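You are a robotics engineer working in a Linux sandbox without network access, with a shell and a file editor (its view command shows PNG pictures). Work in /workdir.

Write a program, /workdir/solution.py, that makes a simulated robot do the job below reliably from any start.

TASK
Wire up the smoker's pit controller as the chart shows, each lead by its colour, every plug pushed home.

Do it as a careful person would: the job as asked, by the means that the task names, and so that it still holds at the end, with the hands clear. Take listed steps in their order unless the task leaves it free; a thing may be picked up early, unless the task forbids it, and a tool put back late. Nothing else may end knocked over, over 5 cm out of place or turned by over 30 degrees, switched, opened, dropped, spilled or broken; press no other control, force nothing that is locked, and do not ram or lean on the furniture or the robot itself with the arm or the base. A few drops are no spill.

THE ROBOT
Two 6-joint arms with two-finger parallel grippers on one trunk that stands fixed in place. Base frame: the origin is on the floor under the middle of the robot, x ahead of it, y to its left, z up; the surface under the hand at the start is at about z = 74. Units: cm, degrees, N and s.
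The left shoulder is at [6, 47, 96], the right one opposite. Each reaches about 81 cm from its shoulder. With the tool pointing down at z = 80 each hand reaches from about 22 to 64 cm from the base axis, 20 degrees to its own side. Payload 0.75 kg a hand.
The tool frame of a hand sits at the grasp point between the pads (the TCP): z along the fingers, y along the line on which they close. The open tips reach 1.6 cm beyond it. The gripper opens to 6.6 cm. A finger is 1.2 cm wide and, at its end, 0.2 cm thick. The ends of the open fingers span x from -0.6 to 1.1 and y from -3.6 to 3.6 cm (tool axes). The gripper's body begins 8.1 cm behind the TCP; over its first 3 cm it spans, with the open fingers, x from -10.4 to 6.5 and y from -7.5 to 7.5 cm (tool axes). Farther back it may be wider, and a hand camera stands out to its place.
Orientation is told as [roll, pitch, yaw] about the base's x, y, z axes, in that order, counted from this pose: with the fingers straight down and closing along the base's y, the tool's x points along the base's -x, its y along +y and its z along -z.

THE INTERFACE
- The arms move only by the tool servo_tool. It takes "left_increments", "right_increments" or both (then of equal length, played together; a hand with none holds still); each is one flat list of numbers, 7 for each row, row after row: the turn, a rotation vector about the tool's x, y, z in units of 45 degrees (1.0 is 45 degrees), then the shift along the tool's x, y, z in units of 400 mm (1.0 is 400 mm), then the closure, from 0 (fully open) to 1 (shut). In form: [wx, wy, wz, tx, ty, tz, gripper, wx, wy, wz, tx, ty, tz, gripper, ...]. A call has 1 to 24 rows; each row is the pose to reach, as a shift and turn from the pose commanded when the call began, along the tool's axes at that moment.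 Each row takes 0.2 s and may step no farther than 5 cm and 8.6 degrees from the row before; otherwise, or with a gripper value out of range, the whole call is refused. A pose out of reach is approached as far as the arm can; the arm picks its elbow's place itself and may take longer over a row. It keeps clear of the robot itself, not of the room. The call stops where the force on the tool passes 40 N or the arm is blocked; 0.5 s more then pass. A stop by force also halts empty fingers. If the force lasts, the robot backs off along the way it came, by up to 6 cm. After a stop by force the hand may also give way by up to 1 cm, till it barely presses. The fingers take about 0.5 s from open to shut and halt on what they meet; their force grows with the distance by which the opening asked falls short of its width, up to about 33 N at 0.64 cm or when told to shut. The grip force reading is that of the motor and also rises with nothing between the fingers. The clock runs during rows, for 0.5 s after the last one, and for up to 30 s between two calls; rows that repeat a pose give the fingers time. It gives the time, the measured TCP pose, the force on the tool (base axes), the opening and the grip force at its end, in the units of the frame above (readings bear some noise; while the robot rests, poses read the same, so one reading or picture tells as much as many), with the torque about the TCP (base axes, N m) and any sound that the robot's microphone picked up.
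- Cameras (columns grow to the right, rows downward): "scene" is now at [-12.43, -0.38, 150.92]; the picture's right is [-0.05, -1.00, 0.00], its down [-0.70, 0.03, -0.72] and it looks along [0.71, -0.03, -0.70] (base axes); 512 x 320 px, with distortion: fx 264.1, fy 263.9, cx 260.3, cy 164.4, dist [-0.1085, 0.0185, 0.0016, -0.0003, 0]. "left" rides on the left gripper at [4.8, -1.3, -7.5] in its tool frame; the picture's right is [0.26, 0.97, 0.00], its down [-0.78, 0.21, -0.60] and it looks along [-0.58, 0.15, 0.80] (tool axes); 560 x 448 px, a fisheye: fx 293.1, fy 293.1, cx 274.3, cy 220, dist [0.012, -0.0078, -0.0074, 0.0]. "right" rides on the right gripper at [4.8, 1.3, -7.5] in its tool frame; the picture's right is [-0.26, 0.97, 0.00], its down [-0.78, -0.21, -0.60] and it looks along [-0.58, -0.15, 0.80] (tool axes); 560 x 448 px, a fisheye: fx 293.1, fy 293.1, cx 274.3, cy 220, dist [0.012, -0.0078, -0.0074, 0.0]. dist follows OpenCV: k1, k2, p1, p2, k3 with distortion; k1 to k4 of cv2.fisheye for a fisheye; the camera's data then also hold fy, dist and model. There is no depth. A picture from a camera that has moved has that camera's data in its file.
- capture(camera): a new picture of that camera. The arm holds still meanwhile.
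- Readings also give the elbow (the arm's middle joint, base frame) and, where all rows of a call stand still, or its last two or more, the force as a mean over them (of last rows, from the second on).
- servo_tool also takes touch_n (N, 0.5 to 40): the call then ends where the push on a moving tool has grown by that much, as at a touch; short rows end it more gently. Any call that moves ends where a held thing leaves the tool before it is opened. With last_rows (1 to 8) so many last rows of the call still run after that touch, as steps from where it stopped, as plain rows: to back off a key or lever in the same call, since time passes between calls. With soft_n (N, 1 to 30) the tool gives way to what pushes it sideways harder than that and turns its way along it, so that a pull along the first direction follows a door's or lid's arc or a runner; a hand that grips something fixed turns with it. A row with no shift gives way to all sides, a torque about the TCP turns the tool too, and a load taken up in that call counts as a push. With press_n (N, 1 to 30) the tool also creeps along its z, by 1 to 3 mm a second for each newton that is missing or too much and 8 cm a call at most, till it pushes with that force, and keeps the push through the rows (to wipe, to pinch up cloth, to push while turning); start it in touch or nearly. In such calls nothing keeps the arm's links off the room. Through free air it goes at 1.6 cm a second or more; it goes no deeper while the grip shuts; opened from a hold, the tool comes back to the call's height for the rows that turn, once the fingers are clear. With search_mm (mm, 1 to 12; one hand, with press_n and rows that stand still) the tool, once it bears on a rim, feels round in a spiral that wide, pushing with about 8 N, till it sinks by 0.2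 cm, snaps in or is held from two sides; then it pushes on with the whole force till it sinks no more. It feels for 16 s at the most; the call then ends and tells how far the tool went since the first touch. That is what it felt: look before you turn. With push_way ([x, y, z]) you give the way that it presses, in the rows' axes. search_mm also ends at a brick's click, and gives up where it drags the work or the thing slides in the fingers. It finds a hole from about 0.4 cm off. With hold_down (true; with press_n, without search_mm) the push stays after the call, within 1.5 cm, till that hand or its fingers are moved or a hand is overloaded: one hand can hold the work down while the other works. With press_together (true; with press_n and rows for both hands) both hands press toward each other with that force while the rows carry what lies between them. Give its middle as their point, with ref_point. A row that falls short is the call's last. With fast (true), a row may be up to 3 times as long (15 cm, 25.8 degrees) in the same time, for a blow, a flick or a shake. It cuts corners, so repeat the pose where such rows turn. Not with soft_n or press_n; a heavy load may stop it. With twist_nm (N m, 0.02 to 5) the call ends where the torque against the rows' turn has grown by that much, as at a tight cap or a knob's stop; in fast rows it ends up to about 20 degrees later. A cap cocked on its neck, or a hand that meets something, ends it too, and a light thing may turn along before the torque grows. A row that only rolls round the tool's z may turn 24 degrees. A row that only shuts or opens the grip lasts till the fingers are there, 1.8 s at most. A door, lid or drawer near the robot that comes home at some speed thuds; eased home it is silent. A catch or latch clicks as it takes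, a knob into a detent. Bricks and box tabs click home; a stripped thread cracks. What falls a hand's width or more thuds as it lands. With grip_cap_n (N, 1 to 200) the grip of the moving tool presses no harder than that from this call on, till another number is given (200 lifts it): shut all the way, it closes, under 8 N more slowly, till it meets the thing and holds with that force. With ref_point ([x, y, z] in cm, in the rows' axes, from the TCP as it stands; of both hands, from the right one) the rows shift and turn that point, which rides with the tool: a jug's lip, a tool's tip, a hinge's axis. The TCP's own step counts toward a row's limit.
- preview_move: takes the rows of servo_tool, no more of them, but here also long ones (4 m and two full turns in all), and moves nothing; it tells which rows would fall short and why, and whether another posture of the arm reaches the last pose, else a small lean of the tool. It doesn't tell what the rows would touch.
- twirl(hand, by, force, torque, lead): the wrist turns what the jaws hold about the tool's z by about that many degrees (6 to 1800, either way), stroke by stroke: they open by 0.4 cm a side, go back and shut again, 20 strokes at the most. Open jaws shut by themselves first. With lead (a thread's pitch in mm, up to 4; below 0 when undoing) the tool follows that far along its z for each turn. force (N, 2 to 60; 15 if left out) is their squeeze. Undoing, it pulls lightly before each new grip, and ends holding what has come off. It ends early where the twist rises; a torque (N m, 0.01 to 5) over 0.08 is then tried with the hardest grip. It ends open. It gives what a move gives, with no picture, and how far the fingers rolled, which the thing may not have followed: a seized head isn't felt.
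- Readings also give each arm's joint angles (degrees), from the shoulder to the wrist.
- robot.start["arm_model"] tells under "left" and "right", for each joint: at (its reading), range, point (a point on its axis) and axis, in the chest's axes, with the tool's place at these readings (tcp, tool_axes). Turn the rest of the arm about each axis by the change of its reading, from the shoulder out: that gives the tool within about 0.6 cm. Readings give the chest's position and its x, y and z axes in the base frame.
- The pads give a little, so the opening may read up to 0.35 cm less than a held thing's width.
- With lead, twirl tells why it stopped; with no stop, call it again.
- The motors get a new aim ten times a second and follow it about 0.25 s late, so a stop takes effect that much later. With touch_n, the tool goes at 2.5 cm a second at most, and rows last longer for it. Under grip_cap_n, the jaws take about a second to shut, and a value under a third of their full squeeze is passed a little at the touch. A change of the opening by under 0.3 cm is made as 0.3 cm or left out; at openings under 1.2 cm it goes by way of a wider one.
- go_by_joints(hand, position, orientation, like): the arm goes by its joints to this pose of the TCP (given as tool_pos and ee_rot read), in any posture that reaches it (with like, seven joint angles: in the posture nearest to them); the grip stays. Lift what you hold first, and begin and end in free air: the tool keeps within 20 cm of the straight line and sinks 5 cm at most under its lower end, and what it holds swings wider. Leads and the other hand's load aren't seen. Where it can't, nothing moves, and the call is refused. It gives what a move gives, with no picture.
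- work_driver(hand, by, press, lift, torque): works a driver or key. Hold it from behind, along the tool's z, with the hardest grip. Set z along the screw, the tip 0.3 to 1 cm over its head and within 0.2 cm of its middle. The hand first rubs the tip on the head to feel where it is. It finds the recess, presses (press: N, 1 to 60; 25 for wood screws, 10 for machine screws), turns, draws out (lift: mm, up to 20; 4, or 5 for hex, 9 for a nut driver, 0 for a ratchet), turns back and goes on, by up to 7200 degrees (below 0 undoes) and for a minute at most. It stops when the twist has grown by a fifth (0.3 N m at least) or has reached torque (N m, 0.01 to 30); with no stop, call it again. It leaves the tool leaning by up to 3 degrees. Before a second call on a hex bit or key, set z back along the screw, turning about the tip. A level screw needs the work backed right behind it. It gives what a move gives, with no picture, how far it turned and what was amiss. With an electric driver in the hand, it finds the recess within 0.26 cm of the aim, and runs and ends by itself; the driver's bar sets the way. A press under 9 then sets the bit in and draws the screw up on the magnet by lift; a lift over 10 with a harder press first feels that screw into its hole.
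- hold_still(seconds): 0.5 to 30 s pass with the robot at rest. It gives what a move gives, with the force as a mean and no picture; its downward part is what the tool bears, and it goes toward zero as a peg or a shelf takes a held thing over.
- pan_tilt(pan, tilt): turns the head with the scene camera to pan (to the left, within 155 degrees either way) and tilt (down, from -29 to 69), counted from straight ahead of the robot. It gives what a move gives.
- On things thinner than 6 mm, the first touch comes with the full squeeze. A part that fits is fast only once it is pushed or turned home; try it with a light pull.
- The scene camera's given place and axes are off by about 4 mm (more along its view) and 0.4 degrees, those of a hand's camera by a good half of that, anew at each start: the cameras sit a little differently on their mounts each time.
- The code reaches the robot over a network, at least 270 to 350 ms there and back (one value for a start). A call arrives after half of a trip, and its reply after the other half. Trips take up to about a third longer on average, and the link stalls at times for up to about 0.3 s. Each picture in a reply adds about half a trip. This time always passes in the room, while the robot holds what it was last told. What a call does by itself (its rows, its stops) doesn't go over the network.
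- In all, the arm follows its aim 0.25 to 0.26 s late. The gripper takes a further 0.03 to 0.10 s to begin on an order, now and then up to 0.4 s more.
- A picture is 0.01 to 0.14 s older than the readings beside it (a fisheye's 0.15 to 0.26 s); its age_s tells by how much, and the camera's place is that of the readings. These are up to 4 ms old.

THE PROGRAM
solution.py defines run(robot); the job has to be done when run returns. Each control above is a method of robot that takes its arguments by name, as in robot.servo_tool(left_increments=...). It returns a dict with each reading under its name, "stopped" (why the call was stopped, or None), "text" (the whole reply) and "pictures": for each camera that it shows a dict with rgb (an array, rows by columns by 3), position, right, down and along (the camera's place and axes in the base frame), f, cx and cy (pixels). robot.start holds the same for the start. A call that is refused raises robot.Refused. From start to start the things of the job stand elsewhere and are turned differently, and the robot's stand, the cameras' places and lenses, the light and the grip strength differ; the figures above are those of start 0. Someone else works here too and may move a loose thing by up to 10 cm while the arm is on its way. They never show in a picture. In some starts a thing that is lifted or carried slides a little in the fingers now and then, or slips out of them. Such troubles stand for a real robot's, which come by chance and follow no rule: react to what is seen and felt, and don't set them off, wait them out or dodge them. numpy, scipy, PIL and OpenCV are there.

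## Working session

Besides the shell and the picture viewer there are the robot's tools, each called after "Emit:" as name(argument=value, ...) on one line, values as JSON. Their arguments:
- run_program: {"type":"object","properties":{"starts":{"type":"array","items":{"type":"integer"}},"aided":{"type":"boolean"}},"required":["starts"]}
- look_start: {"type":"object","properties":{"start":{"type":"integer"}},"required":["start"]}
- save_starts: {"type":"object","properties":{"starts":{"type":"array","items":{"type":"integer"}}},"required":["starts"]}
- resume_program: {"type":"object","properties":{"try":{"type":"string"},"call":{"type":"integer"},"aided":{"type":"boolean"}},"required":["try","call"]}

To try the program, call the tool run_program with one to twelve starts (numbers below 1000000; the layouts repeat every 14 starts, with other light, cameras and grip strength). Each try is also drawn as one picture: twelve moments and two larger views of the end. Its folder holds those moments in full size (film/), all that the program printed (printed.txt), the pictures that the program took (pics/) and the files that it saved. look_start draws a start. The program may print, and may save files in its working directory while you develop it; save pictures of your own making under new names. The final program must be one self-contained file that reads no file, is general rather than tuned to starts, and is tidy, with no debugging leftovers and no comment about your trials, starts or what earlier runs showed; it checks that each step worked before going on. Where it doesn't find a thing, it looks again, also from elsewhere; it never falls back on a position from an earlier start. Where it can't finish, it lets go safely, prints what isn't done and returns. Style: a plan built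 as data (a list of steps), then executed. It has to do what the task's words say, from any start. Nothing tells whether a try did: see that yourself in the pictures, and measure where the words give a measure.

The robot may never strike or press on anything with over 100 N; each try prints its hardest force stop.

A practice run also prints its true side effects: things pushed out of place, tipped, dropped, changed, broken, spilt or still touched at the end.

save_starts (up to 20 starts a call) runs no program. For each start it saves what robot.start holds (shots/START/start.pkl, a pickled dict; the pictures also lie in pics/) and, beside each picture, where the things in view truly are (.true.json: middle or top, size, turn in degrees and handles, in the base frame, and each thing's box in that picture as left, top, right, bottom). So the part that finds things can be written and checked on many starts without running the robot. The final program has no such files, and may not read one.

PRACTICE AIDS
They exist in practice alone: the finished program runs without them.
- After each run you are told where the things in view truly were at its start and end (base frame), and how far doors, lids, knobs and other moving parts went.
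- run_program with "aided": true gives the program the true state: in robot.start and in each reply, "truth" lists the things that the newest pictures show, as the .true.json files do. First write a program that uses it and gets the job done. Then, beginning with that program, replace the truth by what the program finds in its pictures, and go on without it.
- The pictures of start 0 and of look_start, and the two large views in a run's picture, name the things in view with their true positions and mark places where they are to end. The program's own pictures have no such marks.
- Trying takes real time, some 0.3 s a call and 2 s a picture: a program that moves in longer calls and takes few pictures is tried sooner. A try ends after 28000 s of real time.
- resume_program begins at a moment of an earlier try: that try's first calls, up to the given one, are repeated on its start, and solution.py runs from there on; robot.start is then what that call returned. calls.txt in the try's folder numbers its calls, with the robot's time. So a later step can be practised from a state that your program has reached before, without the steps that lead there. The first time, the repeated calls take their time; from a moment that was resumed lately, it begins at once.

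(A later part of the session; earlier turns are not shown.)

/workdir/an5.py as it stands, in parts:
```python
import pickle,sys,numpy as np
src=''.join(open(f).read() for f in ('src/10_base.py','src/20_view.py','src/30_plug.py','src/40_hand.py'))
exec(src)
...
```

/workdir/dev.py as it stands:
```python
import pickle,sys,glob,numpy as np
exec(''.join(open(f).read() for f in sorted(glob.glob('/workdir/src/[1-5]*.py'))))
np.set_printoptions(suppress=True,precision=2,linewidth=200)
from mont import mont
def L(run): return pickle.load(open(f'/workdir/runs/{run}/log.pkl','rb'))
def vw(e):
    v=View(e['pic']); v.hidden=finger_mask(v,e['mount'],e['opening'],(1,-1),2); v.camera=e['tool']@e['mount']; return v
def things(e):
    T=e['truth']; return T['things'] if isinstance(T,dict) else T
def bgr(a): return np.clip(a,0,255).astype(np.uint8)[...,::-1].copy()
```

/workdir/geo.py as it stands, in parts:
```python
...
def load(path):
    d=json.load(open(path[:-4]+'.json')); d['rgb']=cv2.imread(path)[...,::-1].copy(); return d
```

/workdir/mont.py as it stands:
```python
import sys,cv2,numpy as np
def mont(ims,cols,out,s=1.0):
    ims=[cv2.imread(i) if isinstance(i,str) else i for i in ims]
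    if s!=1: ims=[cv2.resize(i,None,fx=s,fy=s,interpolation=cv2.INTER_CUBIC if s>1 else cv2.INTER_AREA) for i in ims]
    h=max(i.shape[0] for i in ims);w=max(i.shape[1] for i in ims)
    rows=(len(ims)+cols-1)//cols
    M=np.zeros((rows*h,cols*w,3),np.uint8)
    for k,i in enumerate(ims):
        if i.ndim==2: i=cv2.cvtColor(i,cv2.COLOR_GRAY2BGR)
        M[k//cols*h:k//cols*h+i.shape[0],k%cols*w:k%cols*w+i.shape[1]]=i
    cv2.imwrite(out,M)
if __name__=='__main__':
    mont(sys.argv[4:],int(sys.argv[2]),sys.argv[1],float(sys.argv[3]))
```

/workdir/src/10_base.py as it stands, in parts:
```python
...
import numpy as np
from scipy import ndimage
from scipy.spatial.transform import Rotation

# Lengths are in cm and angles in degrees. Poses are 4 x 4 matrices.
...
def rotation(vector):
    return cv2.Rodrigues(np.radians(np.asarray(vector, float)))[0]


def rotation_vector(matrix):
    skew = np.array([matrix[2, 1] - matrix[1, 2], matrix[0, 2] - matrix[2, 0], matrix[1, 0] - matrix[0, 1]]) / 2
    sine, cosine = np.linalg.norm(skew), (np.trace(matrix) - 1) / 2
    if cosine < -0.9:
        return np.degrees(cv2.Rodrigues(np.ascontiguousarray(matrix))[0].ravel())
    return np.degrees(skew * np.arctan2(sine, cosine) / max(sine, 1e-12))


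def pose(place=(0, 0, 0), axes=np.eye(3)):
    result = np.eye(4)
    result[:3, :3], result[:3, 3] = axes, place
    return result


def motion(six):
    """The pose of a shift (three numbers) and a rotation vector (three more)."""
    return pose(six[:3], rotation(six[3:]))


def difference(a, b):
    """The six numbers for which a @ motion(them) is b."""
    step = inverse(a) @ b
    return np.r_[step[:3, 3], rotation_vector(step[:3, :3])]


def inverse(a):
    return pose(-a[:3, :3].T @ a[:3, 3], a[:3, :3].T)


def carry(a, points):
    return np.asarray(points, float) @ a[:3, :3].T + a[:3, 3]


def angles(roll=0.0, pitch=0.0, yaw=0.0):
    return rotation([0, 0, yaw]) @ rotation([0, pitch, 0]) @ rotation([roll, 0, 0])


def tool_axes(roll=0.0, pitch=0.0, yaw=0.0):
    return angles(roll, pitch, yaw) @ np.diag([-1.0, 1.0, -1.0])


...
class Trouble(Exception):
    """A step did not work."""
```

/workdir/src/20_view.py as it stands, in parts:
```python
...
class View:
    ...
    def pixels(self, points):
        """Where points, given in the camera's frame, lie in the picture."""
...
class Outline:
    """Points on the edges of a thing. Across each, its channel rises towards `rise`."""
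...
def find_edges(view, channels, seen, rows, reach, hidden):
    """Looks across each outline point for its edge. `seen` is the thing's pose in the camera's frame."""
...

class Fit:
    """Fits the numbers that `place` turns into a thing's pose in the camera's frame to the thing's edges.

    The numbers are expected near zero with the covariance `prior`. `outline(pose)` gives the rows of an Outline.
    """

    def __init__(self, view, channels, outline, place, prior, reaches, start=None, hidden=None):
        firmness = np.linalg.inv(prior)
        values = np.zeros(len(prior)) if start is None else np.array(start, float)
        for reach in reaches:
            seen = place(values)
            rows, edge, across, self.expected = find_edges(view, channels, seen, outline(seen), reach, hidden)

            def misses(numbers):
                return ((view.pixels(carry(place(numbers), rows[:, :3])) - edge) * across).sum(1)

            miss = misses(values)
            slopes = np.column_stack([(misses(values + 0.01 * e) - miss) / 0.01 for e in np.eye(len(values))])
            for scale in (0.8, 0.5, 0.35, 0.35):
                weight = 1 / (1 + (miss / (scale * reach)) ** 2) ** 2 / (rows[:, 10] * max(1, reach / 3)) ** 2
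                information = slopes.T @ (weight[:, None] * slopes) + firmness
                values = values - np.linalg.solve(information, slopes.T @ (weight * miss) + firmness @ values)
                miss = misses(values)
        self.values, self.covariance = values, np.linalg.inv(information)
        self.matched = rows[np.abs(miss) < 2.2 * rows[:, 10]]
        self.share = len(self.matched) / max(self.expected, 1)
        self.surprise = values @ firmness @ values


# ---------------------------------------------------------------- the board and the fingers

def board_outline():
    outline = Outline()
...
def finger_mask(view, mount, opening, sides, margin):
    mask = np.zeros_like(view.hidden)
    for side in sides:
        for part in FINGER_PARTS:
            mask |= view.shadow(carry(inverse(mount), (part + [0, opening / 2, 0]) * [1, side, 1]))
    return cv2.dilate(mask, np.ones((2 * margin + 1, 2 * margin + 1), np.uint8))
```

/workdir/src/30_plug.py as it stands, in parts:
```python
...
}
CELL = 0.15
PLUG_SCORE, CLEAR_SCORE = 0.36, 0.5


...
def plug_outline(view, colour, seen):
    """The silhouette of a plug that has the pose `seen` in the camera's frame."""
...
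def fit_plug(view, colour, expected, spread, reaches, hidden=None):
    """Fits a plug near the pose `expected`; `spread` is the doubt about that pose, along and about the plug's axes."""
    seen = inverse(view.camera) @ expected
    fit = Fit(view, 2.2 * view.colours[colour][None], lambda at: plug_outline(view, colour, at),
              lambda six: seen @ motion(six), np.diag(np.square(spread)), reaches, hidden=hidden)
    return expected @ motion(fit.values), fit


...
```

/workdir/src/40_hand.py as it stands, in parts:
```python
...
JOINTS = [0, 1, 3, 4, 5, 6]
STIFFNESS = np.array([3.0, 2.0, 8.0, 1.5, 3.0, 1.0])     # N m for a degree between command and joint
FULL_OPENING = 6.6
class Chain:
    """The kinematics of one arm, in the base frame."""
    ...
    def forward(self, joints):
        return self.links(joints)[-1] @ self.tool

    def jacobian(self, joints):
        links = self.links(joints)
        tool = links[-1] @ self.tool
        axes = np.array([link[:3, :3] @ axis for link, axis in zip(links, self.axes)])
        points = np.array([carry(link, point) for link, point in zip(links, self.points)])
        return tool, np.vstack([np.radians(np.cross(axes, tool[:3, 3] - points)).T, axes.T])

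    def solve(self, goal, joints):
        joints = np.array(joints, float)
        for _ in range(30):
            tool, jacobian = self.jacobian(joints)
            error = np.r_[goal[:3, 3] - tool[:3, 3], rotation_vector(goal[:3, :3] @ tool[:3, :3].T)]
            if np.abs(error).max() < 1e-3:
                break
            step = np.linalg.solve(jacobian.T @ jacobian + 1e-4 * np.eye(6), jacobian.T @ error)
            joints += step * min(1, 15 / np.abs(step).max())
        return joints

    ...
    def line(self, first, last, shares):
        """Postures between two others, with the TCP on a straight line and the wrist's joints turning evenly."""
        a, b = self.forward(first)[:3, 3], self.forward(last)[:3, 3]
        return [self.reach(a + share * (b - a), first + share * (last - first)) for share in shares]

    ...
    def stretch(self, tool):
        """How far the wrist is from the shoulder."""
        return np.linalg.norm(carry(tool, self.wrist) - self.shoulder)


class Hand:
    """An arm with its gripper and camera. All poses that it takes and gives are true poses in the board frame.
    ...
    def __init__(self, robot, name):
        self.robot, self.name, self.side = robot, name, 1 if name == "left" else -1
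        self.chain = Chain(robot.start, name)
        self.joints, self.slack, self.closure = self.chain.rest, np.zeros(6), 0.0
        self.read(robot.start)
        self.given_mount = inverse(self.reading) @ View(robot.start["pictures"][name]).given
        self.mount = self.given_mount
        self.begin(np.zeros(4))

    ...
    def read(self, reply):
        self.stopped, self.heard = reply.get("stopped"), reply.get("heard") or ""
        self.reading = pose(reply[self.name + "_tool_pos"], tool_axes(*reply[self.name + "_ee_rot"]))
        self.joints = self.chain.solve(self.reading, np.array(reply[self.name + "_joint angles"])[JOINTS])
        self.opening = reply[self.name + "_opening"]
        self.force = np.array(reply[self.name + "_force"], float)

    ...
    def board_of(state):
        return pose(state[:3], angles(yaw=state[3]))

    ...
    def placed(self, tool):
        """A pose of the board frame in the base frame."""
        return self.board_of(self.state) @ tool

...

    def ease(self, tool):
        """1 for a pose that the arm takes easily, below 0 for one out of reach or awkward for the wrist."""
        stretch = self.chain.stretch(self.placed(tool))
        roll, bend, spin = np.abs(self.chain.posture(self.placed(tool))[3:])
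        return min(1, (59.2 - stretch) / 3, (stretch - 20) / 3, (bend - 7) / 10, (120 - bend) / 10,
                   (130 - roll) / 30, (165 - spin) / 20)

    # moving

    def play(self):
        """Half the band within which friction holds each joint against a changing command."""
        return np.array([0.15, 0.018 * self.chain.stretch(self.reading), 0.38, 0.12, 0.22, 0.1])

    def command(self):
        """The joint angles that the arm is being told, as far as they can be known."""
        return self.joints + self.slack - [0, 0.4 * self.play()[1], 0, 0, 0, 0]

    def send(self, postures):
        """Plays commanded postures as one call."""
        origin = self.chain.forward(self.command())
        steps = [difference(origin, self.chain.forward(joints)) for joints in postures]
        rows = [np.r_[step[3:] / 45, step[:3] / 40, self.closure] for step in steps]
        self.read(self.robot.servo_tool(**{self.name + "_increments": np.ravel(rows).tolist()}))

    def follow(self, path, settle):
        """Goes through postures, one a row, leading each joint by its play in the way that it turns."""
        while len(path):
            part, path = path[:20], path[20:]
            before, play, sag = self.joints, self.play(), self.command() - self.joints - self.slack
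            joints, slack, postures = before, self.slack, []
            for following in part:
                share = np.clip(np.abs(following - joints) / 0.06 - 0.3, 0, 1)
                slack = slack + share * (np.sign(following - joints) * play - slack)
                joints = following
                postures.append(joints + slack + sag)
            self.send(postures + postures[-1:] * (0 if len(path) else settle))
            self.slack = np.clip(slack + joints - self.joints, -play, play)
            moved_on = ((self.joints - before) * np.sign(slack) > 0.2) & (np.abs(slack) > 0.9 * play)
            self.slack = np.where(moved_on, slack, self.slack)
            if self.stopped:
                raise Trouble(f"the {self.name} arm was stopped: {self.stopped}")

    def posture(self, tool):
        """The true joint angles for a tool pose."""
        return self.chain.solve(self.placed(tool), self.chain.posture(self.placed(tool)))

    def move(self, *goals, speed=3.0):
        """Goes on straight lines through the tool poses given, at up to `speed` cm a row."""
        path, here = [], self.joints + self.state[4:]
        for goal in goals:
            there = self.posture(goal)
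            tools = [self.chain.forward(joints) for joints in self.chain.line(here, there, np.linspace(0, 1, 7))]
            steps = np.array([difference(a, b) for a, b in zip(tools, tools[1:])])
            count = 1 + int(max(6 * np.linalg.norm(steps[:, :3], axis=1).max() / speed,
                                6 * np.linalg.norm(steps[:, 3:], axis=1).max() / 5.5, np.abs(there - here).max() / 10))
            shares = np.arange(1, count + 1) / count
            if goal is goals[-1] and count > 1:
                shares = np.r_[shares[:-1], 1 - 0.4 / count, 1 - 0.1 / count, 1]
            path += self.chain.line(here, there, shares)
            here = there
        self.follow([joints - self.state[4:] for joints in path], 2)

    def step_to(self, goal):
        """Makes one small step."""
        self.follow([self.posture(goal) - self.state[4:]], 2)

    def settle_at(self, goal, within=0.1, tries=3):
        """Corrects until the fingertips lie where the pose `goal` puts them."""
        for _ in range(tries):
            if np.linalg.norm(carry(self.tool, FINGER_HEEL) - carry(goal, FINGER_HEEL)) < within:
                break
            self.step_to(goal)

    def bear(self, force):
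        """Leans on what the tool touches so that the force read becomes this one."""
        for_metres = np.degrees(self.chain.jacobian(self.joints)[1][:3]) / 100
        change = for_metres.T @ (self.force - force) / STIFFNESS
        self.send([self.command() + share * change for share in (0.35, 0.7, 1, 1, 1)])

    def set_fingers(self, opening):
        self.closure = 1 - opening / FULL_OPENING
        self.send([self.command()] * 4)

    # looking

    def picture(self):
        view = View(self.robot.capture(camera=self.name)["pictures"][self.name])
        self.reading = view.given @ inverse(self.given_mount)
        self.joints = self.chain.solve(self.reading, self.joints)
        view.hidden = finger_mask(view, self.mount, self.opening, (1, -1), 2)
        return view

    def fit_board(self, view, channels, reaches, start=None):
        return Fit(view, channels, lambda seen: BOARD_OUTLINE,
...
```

```bash
cd /workdir; grep -v -E "look |step err|bear|     fit|held_pose" runs/011_start7/dbg.txt | cut -c1-190 | sed -n 8,175p
```

```text
#29 t=59 survey(-36)
   -> survey view cpu 0.3
#31 t=63 survey(-14)
   -> survey view cpu 0.3
#33 t=67 plug_in(blue, damper MOTOR)
#33 t=67 locate(blue, damper MOTOR, [])
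#33 t=67 survey(7)
   -> survey view cpu 0.3
#36 t=77 survey(-7)
   -> survey view cpu 0.3
   -> locate [-12.9   -5.32  -3.85] [0. 0. 0.] cpu 0.8
#39 t=86 hover(right, blue, [-12.9   -5.32  -3.85] [0. 0. 0.], [-0.36  0.    1.34] [180.  26. 180.])
   -> hover [-12.74  -5.21  -3.85] [0.  0.  3.4] cpu 0.2
#41 t=91 pick(right, blue, [-12.74  -5.21  -3.85] [0.  0.  3.4], [-0.36  0.    1.34] [180.  26. 180.])
     opening 1.5 joints [ 57.58  46.09  82.69 -34.55  40.83  75.36]
   -> pick [0.26 0.   1.28] [180.  -26.1 180. ] cpu 0.3
#48 t=104 insert(right, blue, damper MOTOR, [0.26 0.   1.28] [180.  -26.1 180. ], 0)
     opening 1.5 joints [ 24.52  23.79 116.37 -32.63  18.23  50.88]
     opening 1.5 joints [ 24.15  25.25 114.77 -39.97  17.84  55.6 ]
#59 t=123 push_home(right, blue, [ 0.31 -0.05  1.32] [ 179.7  -27.5 -178.1], [-9.05 -3.33  2.7 ])
   #65 ['heard: snap']
   -> push_home True cpu 0.1
#70 t=144 is_home(right, blue, damper MOTOR)
   -> is_home True cpu 0.2
#71 t=144 plug_in(blue, controller DAMPER)
#71 t=144 locate(blue, controller DAMPER, [])
#71 t=144 survey(7)
   -> survey view cpu 0.3
   -> locate [-13.5    4.62  -3.85] [ 0.  0. 60.] cpu 0.4
#74 t=153 hover(right, blue, [-13.5    4.62  -3.85] [ 0.  0. 60.], [-0.49  0.    1.33] [180.  30. 180.])
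   -> hover [-13.49   4.57  -3.85] [ 0.   0.  59.5] cpu 0.4
#78 t=165 pick(right, blue, [-13.49   4.57  -3.85] [ 0.   0.  59.5], [-0.49  0.    1.33] [180.  30. 180.])
     opening 1.5 joints [55.89 51.1  73.3   2.   25.9  -7.24]
   -> pick [0.24 0.   1.42] [180.  -29.9 180. ] cpu 0.3
#84 t=177 insert(right, blue, controller DAMPER, [0.24 0.   1.42] [180.  -29.9 180. ], 0)
     opening 1.5 joints [ 50.78  43.1   79.43 -35.59  42.47  71.87]
     opening 1.5 joints [ 49.54  44.96  76.83 -35.16  42.79  69.73]
#95 t=196 push_home(right, blue, [ 0.32 -0.07  1.55] [180.  -30.7 180. ], [-10.1  -11.25   2.4 ])
   #98 ['stopped in row 5 (right hand): the force on the tool passed its limit at 40 N (the readings are from after the stop); the commanded pose is now the measured one']
   -> push_home False cpu 0.0
     opening 1.48 joints [ 50.9   44.77  80.15 -37.    42.29  72.99]
     opening 1.48 joints [ 50.91  44.63  78.25 -39.73  43.09  74.31]
#110 t=223 push_home(right, blue, [ 0.33 -0.07  1.63] [-180.   -32.5 -179.4], [ -9.35 -10.43   2.52])
   #115 ['stopped in row 4 (right hand): the force on the tool passed its limit at 40 N (the readings are from after the stop); the commanded pose is now the measured one']
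   -> push_home False cpu 0.1
     opening 1.48 joints [ 51.62  43.53  80.97 -40.67  41.07  75.24]
     opening 1.48 joints [ 51.16  44.17  79.49 -42.31  41.82  76.98]
#128 t=254 push_home(right, blue, [ 0.36 -0.08  1.75] [-179.2  -34.5  179.3], [ -9.35 -10.25   3.35])
   #133 ['stopped in row 5 (right hand): the force on the tool passed its limit at 40 N (the readings are from after the stop); the commanded pose is now the measured one']
   -> push_home False cpu 0.0
     opening 1.48 joints [ 51.99  44.83  81.64 -44.1   41.99  79.86]
     opening 1.48 joints [ 51.59  44.75  78.64 -43.82  42.89  79.05]
#146 t=285 push_home(right, blue, [ 0.39 -0.07  1.72] [-178.7  -34.9  178.6], [-8.5  -9.4   2.18])
   #150 ['stopped in row 5 (right hand): the force on the tool passed its limit at 40 N (the readings are from after the stop); the commanded pose is now the measured one']
   -> push_home False cpu 0.0
     opening 1.48 joints [ 52.1   44.78  81.41 -44.04  42.53  80.09]
     opening 1.48 joints [ 51.55  44.55  79.44 -44.85  42.38  79.67]
#162 t=313 push_home(right, blue, [ 0.42 -0.06  1.68] [-178.8  -35.5  179.2], [ -8.95 -10.55   2.67])
   #169 ['heard: snap']
   -> push_home False cpu 0.1
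   #172 ['heard: pop']
   !! insert: the blue plug does not go into controller DAMPER
#172 t=334 recover(right, blue, [0.24 0.   1.42] [180.  -29.9 180. ])
#172 t=334 lay_down(right, [0.24 0.   1.42] [180.  -29.9 180. ], [-12.    -8.48  -3.85] [0. 0. 0.])
#177 t=346 locate(blue, controller DAMPER, [])
#177 t=346 survey(7)
   -> survey view cpu 0.3
#180 t=355 survey(-7)
   -> survey view cpu 0.3
   -> locate [-12.15  -7.79  -3.85] [  0.   0. -12.] cpu 0.8
#183 t=364 hover(right, blue, [-12.15  -7.79  -3.85] [  0.   0. -12.], [-0.49  0.    1.33] [180.  30. 180.])
   -> hover [-11.74  -7.88  -3.85] [  0.    0.  -14.8] cpu 0.2
#185 t=369 pick(right, blue, [-11.74  -7.88  -3.85] [  0.    0.  -14.8], [-0.49  0.    1.33] [180.  30. 180.])
     opening 1.92 joints [ 57.92  47.43  81.28 -40.32  49.33  96.32]
   !! pick: the fingers do not hold the blue plug
#190 t=379 recover(right, blue, None)
#192 t=384 locate(blue, controller DAMPER, [])
#192 t=384 survey(-7)
   -> survey view cpu 0.2
   -> locate [-12.    -7.87  -3.85] [  0.   0. -12.] cpu 0.3
#194 t=387 hover(right, blue, [-12.    -7.87  -3.85] [  0.   0. -12.], [-0.49  0.    1.33] [180.  30. 180.])
   -> hover [-11.8   -7.85  -3.85] [  0.   0. -14.] cpu 0.3
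#196 t=392 pick(right, blue, [-11.8   -7.85  -3.85] [  0.   0. -14.], [-0.49  0.    1.33] [180.  30. 180.])
     opening 1.91 joints [ 57.86  47.3   81.61 -40.1   49.1   95.17]
   !! pick: the fingers do not hold the blue plug
#204 t=407 recover(right, blue, None)
#206 t=412 locate(blue, controller DAMPER, [])
#206 t=412 survey(-7)
   -> survey view cpu 0.3
   -> locate [-12.    -7.94  -3.85] [  0.   0. -12.] cpu 0.4
#208 t=415 hover(right, blue, [-12.    -7.94  -3.85] [  0.   0. -12.], [-0.49  0.    1.33] [180.  30. 180.])
   -> hover [-11.84  -7.96  -3.85] [  0.    0.  -14.9] cpu 0.3
#210 t=421 pick(right, blue, [-11.84  -7.96  -3.85] [  0.    0.  -14.9], [-0.49  0.    1.33] [180.  30. 180.])
   !! pick: the blue plug is not where it was
#212 t=424 recover(right, blue, None)
#214 t=429 locate(blue, controller DAMPER, [])
#214 t=429 survey(-7)
   -> survey view cpu 0.3
   -> locate [-12.    -7.98  -3.85] [  0.   0. -12.] cpu 0.3
#216 t=432 hover(right, blue, [-12.    -7.98  -3.85] [  0.   0. -12.], [-0.49  0.    1.33] [180.  30. 180.])
   -> hover [-11.85  -7.97  -3.85] [  0.    0.  -15.7] cpu 0.3
#218 t=438 pick(right, blue, [-11.85  -7.97  -3.85] [  0.    0.  -15.7], [-0.49  0.    1.33] [180.  30. 180.])
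   !! pick: the blue plug is not where it was
#220 t=441 recover(right, blue, None)
#222 t=446 locate(blue, controller DAMPER, [])
#222 t=446 survey(-7)
   -> survey view cpu 0.3
   -> locate [-12.15  -7.85  -3.85] [  0.   0. -12.] cpu 0.3
#224 t=449 hover(right, blue, [-12.15  -7.85  -3.85] [  0.   0. -12.], [-0.49  0.    1.33] [180.  30. 180.])
   -> hover [-11.82  -7.99  -3.85] [  0.    0.  -15.2] cpu 0.3
#226 t=454 pick(right, blue, [-11.82  -7.99  -3.85] [  0.    0.  -15.2], [-0.49  0.    1.33] [180.  30. 180.])
   !! pick: the blue plug is not where it was
#228 t=457 recover(right, blue, None)
#230 t=462 locate(blue, controller DAMPER, [])
#230 t=462 survey(-7)
   -> survey view cpu 0.2
   -> locate [-12.    -7.9   -3.85] [  0.   0. -12.] cpu 0.2
#232 t=466 hover(right, blue, [-12.    -7.9   -3.85] [  0.   0. -12.], [-0.49  0.    1.33] [180.  30. 180.])
   -> hover [-11.82  -7.97  -3.85] [  0.    0.  -14.8] cpu 0.3
#234 t=471 pick(right, blue, [-11.82  -7.97  -3.85] [  0.    0.  -14.8], [-0.49  0.    1.33] [180.  30. 180.])
     opening 1.92 joints [ 58.04  47.36  81.03 -39.7   49.75  96.11]
   !! pick: the fingers do not hold the blue plug
#241 t=484 recover(right, blue, None)
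#243 t=488 locate(blue, controller DAMPER, [])
#243 t=488 survey(-7)
   -> survey view cpu 0.2
   -> locate [-12.15  -7.63  -3.85] [  0.   0. -12.] cpu 0.3
#245 t=492 hover(right, blue, [-12.15  -7.63  -3.85] [  0.   0. -12.], [-0.49  0.    1.33] [180.  30. 180.])
   -> hover [-11.86  -7.75  -3.85] [  0.    0.  -14.4] cpu 0.2
#247 t=497 pick(right, blue, [-11.86  -7.75  -3.85] [  0.    0.  -14.4], [-0.49  0.    1.33] [180.  30. 180.])
   !! pick: the blue plug is not where it was
#249 t=500 recover(right, blue, None)
#251 t=506 locate(blue, controller DAMPER, [])
#251 t=506 survey(-7)
   -> survey view cpu 0.3
   -> locate [-12.    -7.72  -3.85] [  0.   0. -12.] cpu 0.4
#253 t=509 hover(right, blue, [-12.    -7.72  -3.85] [  0.   0. -12.], [-0.49  0.    1.33] [180.  30. 180.])
   -> hover [-11.86  -7.73  -3.85] [  0.    0.  -14.1] cpu 0.3
#255 t=514 pick(right, blue, [-11.86  -7.73  -3.85] [  0.    0.  -14.1], [-0.49  0.    1.33] [180.  30. 180.])
     opening 1.91 joints [ 58.13  47.39  81.38 -39.82  49.29  95.93]
   !! pick: the fingers do not hold the blue plug
#263 t=529 recover(right, blue, None)
#265 t=533 locate(blue, controller DAMPER, [])
#265 t=533 survey(-7)
   -> survey view cpu 0.3
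   -> locate [-12.15  -7.7   -3.85] [  0.   0. -12.] cpu 0.3
#267 t=537 hover(right, blue, [-12.15  -7.7   -3.85] [  0.   0. -12.], [-0.49  0.    1.33] [180.  30. 180.])
   -> hover [-11.94  -7.79  -3.85] [  0.    0.  -14.4] cpu 0.3
#269 t=542 pick(right, blue, [-11.94  -7.79  -3.85] [  0.    0.  -14.4], [-0.49  0.    1.33] [180.  30. 180.])
   !! pick: the blue plug is not where it was
#271 t=545 recover(right, blue, None)
   !! plug_in: the blue lead could not be plugged into controller DAMPER
#273 t=550 plug_in(red, battery OUT)
#273 t=550 locate(red, battery OUT, [])
#273 t=550 survey(7)
   -> survey view cpu 0.3
   -> locate [-15.6   10.1   -3.85] [ 0.  0. 12.] cpu 0.4
#276 t=559 hover(left, red, [-15.6   10.1   -3.85] [ 0.  0. 12.], [-0.49  0.    1.33] [180.  30. 180.])
   -> hover [-15.45  10.27  -3.85] [ 0.   0.  13.1] cpu 0.3
#278 t=564 pick(left, red, [-15.45  10.27  -3.85] [ 0.   0.  13.1], [-0.49  0.    1.33] [180.  30. 180.])
     opening 1.18 joints [ 61.67  41.6   93.88 -45.63  43.63 110.55]
   -> pick [0.37 0.   1.44] [180.  -30.2 180. ] cpu 0.2
#287 t=581 insert(left, red, battery OUT, [0.37 0.   1.44] [180.  -30.2 180. ], 0)
     opening 1.18 joints [ 28.34  23.87 119.26 -57.99  14.34  83.54]
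     opening 1.18 joints [ 27.75  24.91 116.51 -55.73  16.16  80.18]
#298 t=599 push_home(left, red, [0.26 0.09 1.46] [180.  -30.8 179.7], [-9.45  4.25  3.67])
   #303 ['heard: snap']
   -> push_home True cpu 0.1
```

```bash
cd /workdir; cat > an11.py <<'E'
from dev import *
from scipy.optimize import least_squares
def hist(run,name):
    st=pickle.load(open('shots/%d/start.pkl'%(int(run.split('start')[1])%14),'rb'));ch=Chain(st,name)
    C=pickle.load(open(f'runs/{run}/calls.pkl','rb'))
    rd=lambda o:pose(o[name+'_tool_pos'],tool_axes(*o[name+'_ee_rot']))
    cmd=rd(st);D=[];seg=0
    for n,k,kw,o in C:
        if k!='servo_tool' or name+'_increments' not in kw: continue
        r=np.array(kw[name+'_increments']).reshape(-1,7)
        cmd=cmd@motion(np.r_[r[-1,3:6]*40,r[-1,:3]*45])
        q=ch.solve(rd(o),np.array(o[name+'_joint angles'])[JOINTS])
        if o['stopped']: cmd=rd(o);seg+=1;continue
        J=ch.jacobian(q)[1];F=np.array(o.get(name+'_mean force',o[name+'_force']));T=np.array(o[name+'_torque'])
        tau=-(np.degrees(J[:3]).T@F/100+J[3:].T@T)
        D.append(dict(n=n,q=q,cmd=cmd,rd=rd(o),F=F,T=T,seg=seg,J=J,tau=tau,Ji=np.linalg.inv(J)))
    return D
if __name__=='__main__':
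  for run,name in (('011_start2','right'),('011_start2','left'),('011_start7','left'),('011_start7','right')):
    D=[d for d in hist(run,name) if d['seg']==0 and abs(d['q'][4])>15]
    def es(x):
        E=pose([30,0,90])@motion(x)@pose([-30,0,-90]);out=[]
        for d in D:
            c=E@d['cmd'];out.append(d['Ji']@np.r_[c[:3,3]-d['rd'][:3,3],rotation_vector(c[:3,:3]@d['rd'][:3,:3].T)])
        return np.array(out)
    tau=np.array([d['tau'] for d in D])
    f=lambda x:(es(x[:6])-tau*x[6:12]-x[12:18]).ravel()
    r=least_squares(f,np.r_[np.zeros(6),np.ones(6)*.4,np.zeros(6)],loss='soft_l1',f_scale=.3)
    print(run,name,len(D),'E',r.x[:6],'K',1/r.x[6:12],'off',r.x[12:],'res deg',f(r.x).reshape(-1,6).std(0))
    if name=='right' and run[-1]=='2':
        for d,e in zip(D,es(r.x[:6])): 
            if 38<d['n']<70 or 120<d['n']<152: print(d['n'],e,d['tau'])
E
python3 an11.py
```

```text
011_start2 right 113 E [-1.76  1.07  0.86  0.57 -0.82  2.36] K [3.06 3.94 7.17 1.64 5.17 0.51] off [ 2.26 -0.51 -0.12  0.04  0.19 -0.06] res deg [0.21 0.66 0.2  0.36 0.42 0.39]
40 [ 2.65 -0.36 -0.08 -0.53  0.19  0.64] [ 0.31  1.73  0.49  0.08 -0.33 -0.05]
41 [ 2.45 -0.26 -0.43  0.07  0.12 -0.01] [ 0.57  0.47 -1.91 -0.08 -1.51 -0.05]
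42 [ 2.33 -0.3  -0.49 -0.14 -0.04 -0.04] [ 0.53 -0.17 -4.25 -0.23 -2.61  0.01]
43 [ 2.3  -1.24 -0.18 -0.15 -0.45 -0.05] [ 0.51 -1.56 -3.79 -0.3  -1.9  -0.03]
44 [ 2.33 -1.2  -0.17 -0.16 -0.38 -0.1 ] [ 0.08 -1.01 -2.18 -0.14 -1.23  0.02]
45 [ 2.32 -3.17 -0.11  0.14 -0.09 -0.05] [-0.36 -3.01 -0.62 -0.19  0.7  -0.01]
46 [ 2.15 -0.36 -0.6   0.49 -0.03 -0.62] [ 0.15 -0.47 -3.46 -0.16 -1.83 -0.03]
48 [ 2.26 -0.26 -0.66 -0.18  0.03  0.08] [-0.05 -0.17 -3.46 -0.21 -1.66 -0.03]
50 [ 2.19 -0.4  -0.43  0.21 -0.03 -0.24] [-0.03 -0.64 -3.85 -0.16 -1.67  0.02]
51 [ 2.11 -0.34 -0.65  0.56  0.17 -0.75] [-0.26 -0.6  -3.84 -0.15 -1.63  0.05]
52 [ 1.99 -0.34 -0.65  0.82  0.17 -1.19] [ 0.11 -0.59 -3.84 -0.13 -1.71  0.  ]
53 [ 2.21 -0.22 -0.72 -0.18  0.23 -0.13] [-0.15 -0.64 -3.84 -0.1  -1.69  0.07]
54 [ 2.31 -0.33 -0.82  0.43  0.51 -0.44] [ 0.61 -0.44 -3.65 -0.15 -1.67 -0.07]
55 [ 2.12 -0.26 -0.75 -0.12  0.11 -0.15] [-0.4  -0.75 -4.31 -0.14 -1.89  0.09]
56 [ 2.27 -0.63 -0.64 -0.74 -0.54  0.77] [-0.15 -1.52 -5.18 -0.18 -2.56  0.05]
57 [ 2.03 -1.39 -0.84  0.07 -0.76 -0.21] [-0.74 -3.16 -5.37 -0.5  -2.37 -0.05]
58 [ 1.98 -1.6  -1.22  0.32 -0.75 -0.63] [-0.65 -4.51 -7.23 -0.44 -3.03  0.04]
59 [ 1.89 -1.37 -1.56 -0.82 -1.36  0.25] [ -1.6   -3.85 -10.39  -0.66  -4.78   0.07]
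60 [ 1.72 -1.98 -1.78 -0.87 -1.69  0.19] [ -1.94  -6.18 -14.03  -0.85  -6.09   0.09]
61 [ 1.59 -1.61 -1.88 -0.9  -1.93  0.05] [ -2.3   -4.04 -12.76  -0.9   -6.06   0.07]
62 [ 1.62 -2.92 -2.08 -0.79 -2.25 -0.04] [ -2.11  -7.26 -14.97  -0.9   -6.77   0.13]
63 [ 2.21  1.04 -0.42  0.53  0.03 -0.82] [ 0.3   4.83 -1.33 -0.05 -1.47 -0.07]
64 [ 2.2  -1.27 -0.09 -0.69  0.06  0.75] [-0.57  0.26 -1.37 -0.08 -0.5   0.07]
65 [ 2.26 -0.45  0.15 -0.15  0.42  0.18] [-0.5   2.05  1.65  0.05  0.51  0.04]
66 [ 2.49 -2.53  0.4  -0.06  0.02  0.29] [ 0.02 -1.78  1.02  0.03  0.96 -0.01]
68 [ 2.35 -2.58 -0.37 -0.02  0.21  0.05] [-0.13 -3.06 -1.94 -0.16 -0.58 -0.02]
122 [ 2.22 -0.57 -0.79  0.55  0.17 -0.97] [ 0.81 -0.27 -3.65 -0.41 -2.12  0.03]
124 [ 2.18 -0.4  -0.79  0.09  0.3  -0.12] [ 0.86 -0.4  -3.85 -0.45 -1.98  0.01]
125 [ 2.07 -0.44 -0.62  0.21 -0.04 -0.28] [ 0.93 -0.28 -3.79 -0.56 -1.98 -0.08]
126 [ 2.34 -0.32 -0.7  -0.19  0.12  0.09] [ 0.39  0.04 -2.9  -0.31 -1.86  0.01]
127 [ 2.35 -0.43 -0.67  0.02  0.32 -0.15] [ 1.16 -0.24 -3.36 -0.45 -1.88 -0.09]
128 [ 2.32 -0.47 -0.53 -0.28 -0.32  0.04] [ 0.85 -0.35 -3.88 -0.35 -2.4   0.08]
129 [ 2.19 -0.45 -0.47 -0.7  -0.3   0.24] [ 0.22 -0.16 -4.18 -0.56 -2.14  0.04]
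130 [ 1.81 -0.3  -0.87 -0.34  0.22 -0.21] [-0.84  0.24 -3.72 -0.72 -1.82  0.04]
131 [ 1.64 -0.68 -0.73 -0.61 -0.07 -0.14] [-1.18 -0.84 -3.81 -0.94 -1.84 -0.02]
132 [ 1.27 -1.79 -1.1  -1.47 -0.57  0.13] [-2.78 -3.25 -7.43 -1.83 -2.9  -0.  ]
133 [ 2.16 -0.24 -0.22  0.14  0.23 -0.3 ] [-0.36  2.02  0.68  0.06 -0.2  -0.03]
134 [ 2.49 -3.01  0.74 -0.31 -0.31  0.31] [-0.78 -0.99  3.44  0.34  2.21 -0.04]
136 [ 2.25 -3.13 -0.2  -0.22 -0.33  0.05] [-0.31 -3.16 -1.53 -0.38 -0.06  0.01]
138 [ 2.25 -0.82 -0.44 -0.14  0.13  0.28] [ 0.71 -1.3  -3.88 -0.52 -1.71 -0.02]
139 [ 2.21 -0.21 -1.15  0.33  0.28 -0.53] [ 0.62 -0.33 -3.74 -0.39 -2.26  0.03]
140 [ 2.18 -0.34 -0.83  0.15  0.09 -0.57] [ 0.92 -0.71 -4.11 -0.4  -2.09  0.07]
141 [ 2.16 -0.32 -0.89  0.39  0.21 -0.87] [ 0.4   0.29 -2.18 -0.37 -1.52 -0.09]
142 [ 2.34 -0.19 -1.09 -0.21  0.71  0.09] [ 0.95 -0.72 -4.07 -0.41 -2.08  0.03]
143 [ 2.26 -0.4  -0.99  0.11  0.41 -0.34] [ 1.12 -0.48 -4.11 -0.53 -2.19 -0.05]
144 [ 2.23 -0.49 -0.95 -0.31 -0.15 -0.15] [ 0.55 -0.99 -5.01 -0.61 -2.7   0.01]
145 [ 1.47 -0.5  -0.8  -0.34  0.19  0.03] [-1.56 -0.4  -3.17 -0.65 -1.33  0.11]
146 [ 0.93 -1.45 -0.92 -0.98  0.05 -0.22] [-3.14 -3.61 -4.94 -1.56 -1.46 -0.01]
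147 [ 0.95 -1.91 -1.35 -0.96 -0.33 -0.55] [-2.62 -5.33 -7.63 -1.96 -2.53 -0.05]
148 [ 0.25 -1.12 -1.08 -1.67 -0.46  0.21] [-4.99 -2.69 -8.93 -2.25 -3.47  0.1 ]
149 [-0.57 -1.35 -1.14 -2.06 -0.28  0.1 ] [-7.79 -2.41 -6.72 -2.6  -1.9   0.01]
150 [ 1.81  0.18 -0.22  0.1   0.03 -0.62] [-1.57  4.47 -0.26 -0.39 -0.95 -0.11]
151 [ 2.29 -1.63 -0.02  0.26  0.24 -0.14] [-0.52  0.52  0.41 -0.01  0.18  0.02]
011_start2 left 103 E [-2.39 -1.55  1.19 -1.29 -0.68 -3.16] K [   3.35    4.3     7.04    1.6  -132.22    0.78] off [ 3.   -0.51 -0.35  0.14 -0.13 -0.18] res deg [0.29 0.75 0.25 0.4  0.34 0.42]
011_start7 left 122 E [-2.56 -1.88  0.93 -1.08 -0.24 -3.6 ] K [    3.14     5.64     5.6      1.66 -1302.9      0.67] off [ 3.32 -0.33 -0.42  0.13 -0.08 -0.14] res deg [0.33 0.76 0.33 0.47 0.3  0.49]
011_start7 right 56 E [ 1.34 -0.34  1.1   1.22 -0.47 -1.44] K [ 3.62  4.28  6.7   2.6  10.21  0.41] off [-1.62 -0.43 -0.39  0.13 -0.11 -0.15] res deg [0.23 0.68 0.24 0.45 0.42 0.46]
```

```bash
cd /workdir; cp -r src v/src_011; python3 - <<'E'
import re
s=open('src/40_hand.py').read()
s=s.replace("STIFFNESS = np.array([3.0, 2.0, 8.0, 1.5, 3.0, 1.0])","STIFFNESS = np.array([3.1, 4.0, 7.0, 1.6, 2.5, 1.0])")
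s=s.replace("""        self.joints, self.slack, self.closure = self.chain.rest, np.zeros(6), 0.0
        self.read(robot.start)
""","""        self.joints, self.closure, self.sounds, self.held = self.chain.rest, 0.0, set(), None
        self.read(robot.start)
        self.start_from_reading()
""")
s=s.replace("""        self.stopped, self.heard = reply.get("stopped"), reply.get("heard") or ""
""","""        self.stopped = reply.get("stopped")
        self.sounds |= {sound for sound in ("snap", "pop") if sound in str(reply.get("heard"))}
""")
a=s.index("    # moving\n"); b=s.index("    # looking\n")
s=s[:a]+'''    # moving

    def start_from_reading(self):
        """The joints are meant to be at `aim`. The pose commanded, `order`, leads them by `slack` and `trim`."""
        self.order, self.aim, self.slack, self.trim = self.reading, self.joints, np.zeros(6), np.zeros(6)

    def order_for(self, joints):
        tool = self.chain.forward(joints + self.slack)
        return pose(tool[:3, 3] + self.trim[:3], rotation(self.trim[3:]) @ tool[:3, :3])

    def send(self, orders):
        """Plays commanded poses, one a row, or more rows where a step is too long for one."""
        path = []
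        for last, order in zip([self.order] + orders, orders):
            step = difference(last, order)
            count = 1 + int(max(np.linalg.norm(step[:3]) / 4.8, np.linalg.norm(step[3:]) / 8))
            path += [last @ motion(step * (index + 1) / count) for index in range(count)]
        for first in range(0, len(path), 24):
            part = path[first:first + 24]
            steps = [difference(self.order, order) for order in part]
            rows = [np.r_[step[3:] / 45, step[:3] / 40, self.closure] for step in steps]
            self.read(self.robot.servo_tool(**{self.name + "_increments": np.ravel(rows).tolist()}))
            self.order = part[-1]
            if self.stopped:
                self.start_from_reading()
                return

    def follow(self, path):
        """Goes through postures, one a row, leading the big joints by the band within which friction holds them."""
        orders = []
        for joints in path:
            play = np.array([0.15, 0.021 * self.chain.stretch(self.chain.forward(joints)), 0.45, 0, 0, 0])
            share = np.clip(np.abs(joints - self.aim) / 0.06 - 0.3, 0, 1)
            self.slack, self.aim = self.slack + share * (np.sign(joints - self.aim) * play - self.slack), joints
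            orders.append(self.order_for(joints))
        self.send(orders + orders[-1:] * 2)
        if self.stopped:
            raise Trouble(f"the {self.name} arm was stopped: {self.stopped}")
        self.trim = np.clip(self.trim + 0.6 * shortfall(self.chain.forward(self.aim), self.reading), -2, 2)

    def posture(self, tool):
        """The true joint angles for a tool pose."""
        return self.chain.solve(self.placed(tool), self.chain.posture(self.placed(tool)))

    def move(self, *goals, speed=3.0):
        """Goes on straight lines through the tool poses given, at up to `speed` cm a row."""
        path, here = [], self.aim + self.state[4:]
        for goal in goals:
            there = self.posture(goal)
            tools = [self.chain.forward(joints) for joints in self.chain.line(here, there, np.linspace(0, 1, 7))]
            steps = np.array([difference(a, b) for a, b in zip(tools, tools[1:])])
            count = 1 + int(max(6 * np.linalg.norm(steps[:, :3], axis=1).max() / speed,
                                6 * np.linalg.norm(steps[:, 3:], axis=1).max() / 5.5, np.abs(there - here).max() / 10))
            shares = np.arange(1, count + 1) / count
            if goal is goals[-1] and count > 1:
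                shares = np.r_[shares[:-1], 1 - 0.3 / count, 1]
            path += self.chain.line(here, there, shares)
            here = there
        self.follow([joints - self.state[4:] for joints in path])

    def creep(self, *goals):
        """Goes slowly from pose to pose, and learns at each by how much the arm trails."""
        for goal in goals:
            self.move(goal, speed=0.6)

    def lean(self, point, forces):
        """Bears on what the tool touches at `point`, with one force for each row."""
        jacobian = self.chain.jacobian(self.joints)[1]
        lever = self.reading[:3, :3] @ point
        metres = (np.degrees(jacobian[:3]).T + np.cross(jacobian[3:].T, lever)) / 100
        turns = np.array(forces) @ angles(yaw=self.state[3]).T @ metres.T / STIFFNESS
        self.send([self.order_for(self.joints + turn) for turn in turns])
        self.aim = self.joints

    def set_fingers(self, opening):
        self.closure = 1 - opening / FULL_OPENING
        self.send([self.order] * 3)

'''+s[b:]
s=s.replace("            error = np.r_[goal[:3, 3] - tool[:3, 3], rotation_vector(goal[:3, :3] @ tool[:3, :3].T)]\n","            error = shortfall(goal, tool)\n")
open('src/40_hand.py','w').write(s)
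s=open('src/10_base.py').read()
s=s.replace('''def inverse(a):''','''def shortfall(goal, a):
    """The shift and the turn, along the axes of the frame that both are given in, which take `a` to `goal`."""
    return np.r_[goal[:3, 3] - a[:3, 3], rotation_vector(goal[:3, :3] @ a[:3, :3].T)]


def inverse(a):''')
open('src/10_base.py','w').write(s)

s=open('src/20_view.py').read()
old=s[s.index("class Fit:"):s.index("# ---------------------------------------------------------------- the board and the fingers")]
new='''class Fit:
    """Fits the numbers that `place` turns into a thing's pose in the camera's frame to the thing's edges.

    The numbers are expected near zero with the covariance `prior`. `outline(pose)` gives the rows of an Outline.
    Blur may shift all edges inwards or outwards alike, by about `swell` pixels.
    """

    def __init__(self, view, channels, outline, place, prior, reaches, start=None, hidden=None, swell=0.01):
        firmness = block_diag(np.linalg.inv(prior), swell ** -2)
        values = np.r_[np.zeros(len(prior)) if start is None else start, 0.0]
        for reach in reaches:
            seen = place(values[:-1])
            rows, edge, across, self.expected = find_edges(view, channels, seen, outline(seen), reach, hidden)

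            def misses(numbers):
                return ((view.pixels(carry(place(numbers[:-1]), rows[:, :3])) - edge) * across).sum(1) + numbers[-1]

            miss = misses(values)
            slopes = np.column_stack([(misses(values + 0.01 * e) - miss) / 0.01 for e in np.eye(len(values))])
            for scale in (0.8, 0.5, 0.35, 0.35):
                weight = 1 / (1 + (miss / (scale * reach)) ** 2) ** 2 / (rows[:, 10] * max(1, reach / 3)) ** 2
                information = slopes.T @ (weight[:, None] * slopes) + firmness
                values = values - np.linalg.solve(information, slopes.T @ (weight * miss) + firmness @ values)
                miss = misses(values)
        self.values, self.covariance = values[:-1], np.linalg.inv(information)[:-1, :-1]
        self.matched = rows[np.abs(miss) < 2.2 * rows[:, 10]]
        self.share = len(self.matched) / max(self.expected, 1)
        self.surprise = values @ firmness @ values
        self.swell = values[-1]


'''
s=s.replace(old,new);open('src/20_view.py','w').write(s)
s=open('src/10_base.py').read();s=s.replace("from scipy import ndimage\n","from scipy import ndimage\nfrom scipy.linalg import block_diag\n");open('src/10_base.py','w').write(s)
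s=open('src/30_plug.py').read();s=s.replace("reaches, hidden=hidden)","reaches, hidden=hidden, swell=SWELL)").replace("CELL = 0.15\n","CELL = 0.15\nSWELL = 1.0\n");open('src/30_plug.py','w').write(s)
E
cat > an12.py <<'E'
import dev
from dev import *
for run in ('011_start2','011_start7'):
  for e in L(run):
    F=e.get('fits',[])
    if len(F)!=2: continue
    c,P,X=F[0]; v=vw(e); side=1 if e['hand']=='left' else -1
    held=inverse(e['tool'])@X
    if abs(held[1,3])>1e-6: continue
    near=finger_mask(v,e['mount'],e['opening'],(-side,),1)
    out=[]
    for sw in (0.01,1.0):
        dev.SWELL=sw
        for spread in ([0.12, 0.05, 0.06, 0.5, 0.6, 0.7],[0.5, 0.05, 0.3, 0.5, 8, 0.7]):
            p,f=fit_plug(v,c,X,spread,(9,6,4,2),near)
            out.append('%s %d/%d sw %.1f'%(f.values[[0,1,2,4,5]],len(f.matched),f.expected,f.swell))
    T=min([t for t in things(e) if t['name']==c+' plug'],key=lambda t:np.linalg.norm(t['centre']-carry(Hand.board_of(e['state']),X[:3,3])))
    print(run,e['n'],c,e['hand'],'tilt',T['tilt'],'mine pitch %.1f'%np.degrees(-np.arcsin(X[2,0])),'z',T['centre'][2],'%.2f'%(X[2,3]+e['state'][2]));print('   ','\n    '.join(out))
E
python3 an12.py
```

```text
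011_start2 47 blue right tilt 94 mine pitch 0.1 z 78.5 78.40
    [-0.03 -0.05 -0.13  0.58 -0.94] 59/72 sw 0.0
    [ 0.01 -0.06 -0.17  0.85 -1.26] 69/73 sw 0.0
    [-0.15 -0.04 -0.02 -0.24 -1.61] 70/76 sw 1.0
    [-0.14 -0.04 -0.02 -0.32 -1.59] 70/76 sw 1.0
011_start2 121 blue right tilt 95 mine pitch -0.7 z 79.3 79.03
    [-0.26 -0.03  0.05 -0.86 -0.33] 59/63 sw -0.0
    [-0.24 -0.04  0.01 -2.91  0.15] 64/65 sw 0.0
    [-0.18 -0.04 -0.01 -0.63  0.01] 58/62 sw -0.6
    [-0.39 -0.02  0.11 -2.56 -0.09] 63/64 sw 0.6
011_start2 172 red left tilt 91 mine pitch 0.2 z 79.1 78.65
    [-0.07  0.06  0.06  0.21 -0.77] 52/60 sw -0.0
    [-0.19  0.03  0.15  2.   -0.68] 52/60 sw 0.0
    [-0.01  0.07  0.02  0.42 -0.87] 52/59 sw -0.4
    [-0.25  0.03  0.19  2.15 -0.55] 52/60 sw 0.2
011_start2 207 red left tilt 90 mine pitch -0.2 z 79.1 78.74
    [ 0.14  0.02 -0.06  0.42 -1.25] 49/55 sw 0.0
    [ 0.2   0.04 -0.1   0.05 -1.24] 53/56 sw 0.0
    [ 0.03  0.01  0.02 -0.01 -0.96] 58/59 sw 0.8
    [-0.03  0.01  0.06  0.24 -0.89] 56/58 sw 1.0
011_start2 286 yellow left tilt 93 mine pitch -0.6 z 78.8 78.16
    [-0.11  0.03  0.11 -0.52 -0.41] 56/60 sw -0.0
    [-0.25  0.01  0.21 -0.09 -0.78] 55/61 sw -0.0
    [-0.02  0.04  0.04 -0.18 -0.99] 55/60 sw -0.9
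    [-0.25  0.01  0.21 -0.14 -0.78] 56/61 sw 0.0
011_start2 320 yellow left tilt 91 mine pitch -0.8 z 79.2 78.65
    [-0.06  0.03 -0.01  0.23 -0.72] 29/58 sw -0.0
    [-0.29 -0.    0.12  2.86 -0.49] 35/58 sw -0.0
    [-0.05  0.02 -0.01  0.32 -0.79] 26/56 sw -0.1
    [-0.23  0.01  0.09  3.16 -0.44] 33/56 sw -0.4
011_start7 50 blue right tilt 91 mine pitch 0.1 z 78.9 78.64
    [-0.03 -0.03 -0.05  1.02 -0.81] 60/64 sw 0.0
    [-0.12 -0.    0.03  3.01 -0.63] 57/62 sw -0.0
    [-0.03 -0.03 -0.05  1.03 -0.84] 59/64 sw 0.0
    [ 0.   -0.02 -0.06  2.81 -0.51] 55/60 sw -0.5
011_start7 86 blue right tilt 91 mine pitch -0.3 z 79.1 78.97
    [-0.02 -0.06 -0.12  0.45  0.55] 62/62 sw 0.0
    [-0.01 -0.06 -0.13  0.59  0.55] 60/60 sw 0.0
    [-0.14 -0.04 -0.04  0.24  0.39] 62/62 sw 0.6
    [-0.22 -0.03  0.01  0.63  0.29] 63/63 sw 0.9
011_start7 289 red left tilt 90 mine pitch 0.2 z 78.7 78.06
    [ 0.1   0.08  0.03  0.51 -0.16] 52/53 sw 0.0
    [-0.    0.05  0.11  2.1   0.01] 47/52 sw 0.0
    [ 0.08  0.08  0.04  0.47 -0.07] 53/54 sw 0.1
    [-0.09  0.04  0.17  2.29  0.27] 49/53 sw 0.3
011_start7 327 red left tilt 90 mine pitch -0.6 z 79.2 78.43
    [-0.18  0.15  0.05 -0.02  0.07] 55/69 sw -0.0
    [-0.38  0.09  0.2   2.36  0.31] 54/64 sw 0.0
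    [-0.15  0.15  0.02  0.17  0.02] 55/69 sw -0.3
    [-0.49  0.07  0.28  2.35  0.34] 56/65 sw 0.5
011_start7 361 yellow left tilt 92 mine pitch -0.5 z 79.1 78.38
    [ 0.05  0.04  0.08 -0.27  0.05] 50/53 sw -0.0
    [ 0.02  0.03  0.1  -0.44 -0.07] 47/53 sw 0.0
    [ 0.09  0.04  0.05 -0.11 -0.16] 46/53 sw -0.3
    [-0.01  0.02  0.12  0.05 -0.04] 45/53 sw 0.0
011_start7 393 yellow left tilt 91 mine pitch -0.8 z 79.2 78.47
    [-0.06  0.05  0.04  0.19  0.54] 45/53 sw -0.0
    [-0.25  0.01  0.19  2.89  0.72] 47/55 sw -0.0
    [-0.    0.06  0.    0.41  0.33] 46/53 sw -0.4
    [-0.15  0.02  0.12  3.05  0.46] 46/53 sw -0.4
```

```bash
cd /workdir; cat > an13.py <<'E'
import dev
from dev import *
ims=[]
for run,ns in (('011_start2',(47,121,172,286)),('011_start7',(50,289,327,393))):
  for e in L(run):
    if e['n'] not in ns: continue
    c,P,X=e['fits'][0]; v=vw(e); side=1 if e['hand']=='left' else -1
    near=finger_mask(v,e['mount'],e['opening'],(-side,),1)
    p,f=fit_plug(v,c,X,[0.5, 0.05, 0.3, 0.5, 8, 0.7],(9,6,4,2),near)
    seen=inverse(v.camera)@p
    uv=v.pixels(carry(seen,plug_outline(v,c,seen)[:,:3]));m=v.pixels(carry(seen,[[-.6,0,0]]))[0].round().astype(int)
    S=4;R=48
    im=cv2.resize(bgr(e['pic']['rgb'][m[1]-R:m[1]+R,m[0]-R:m[0]+R].astype(float)*1.2),None,fx=S,fy=S,interpolation=cv2.INTER_CUBIC)
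    for u in uv: cv2.circle(im,tuple(((u-m+R+.5)*S).astype(int)),1,(255,0,255),-1)
    ims.append(im[::-1,::-1].copy())
mont(ims,4,'v/m.png',1)
E
python3 an13.py
```

```text
(no output)
```

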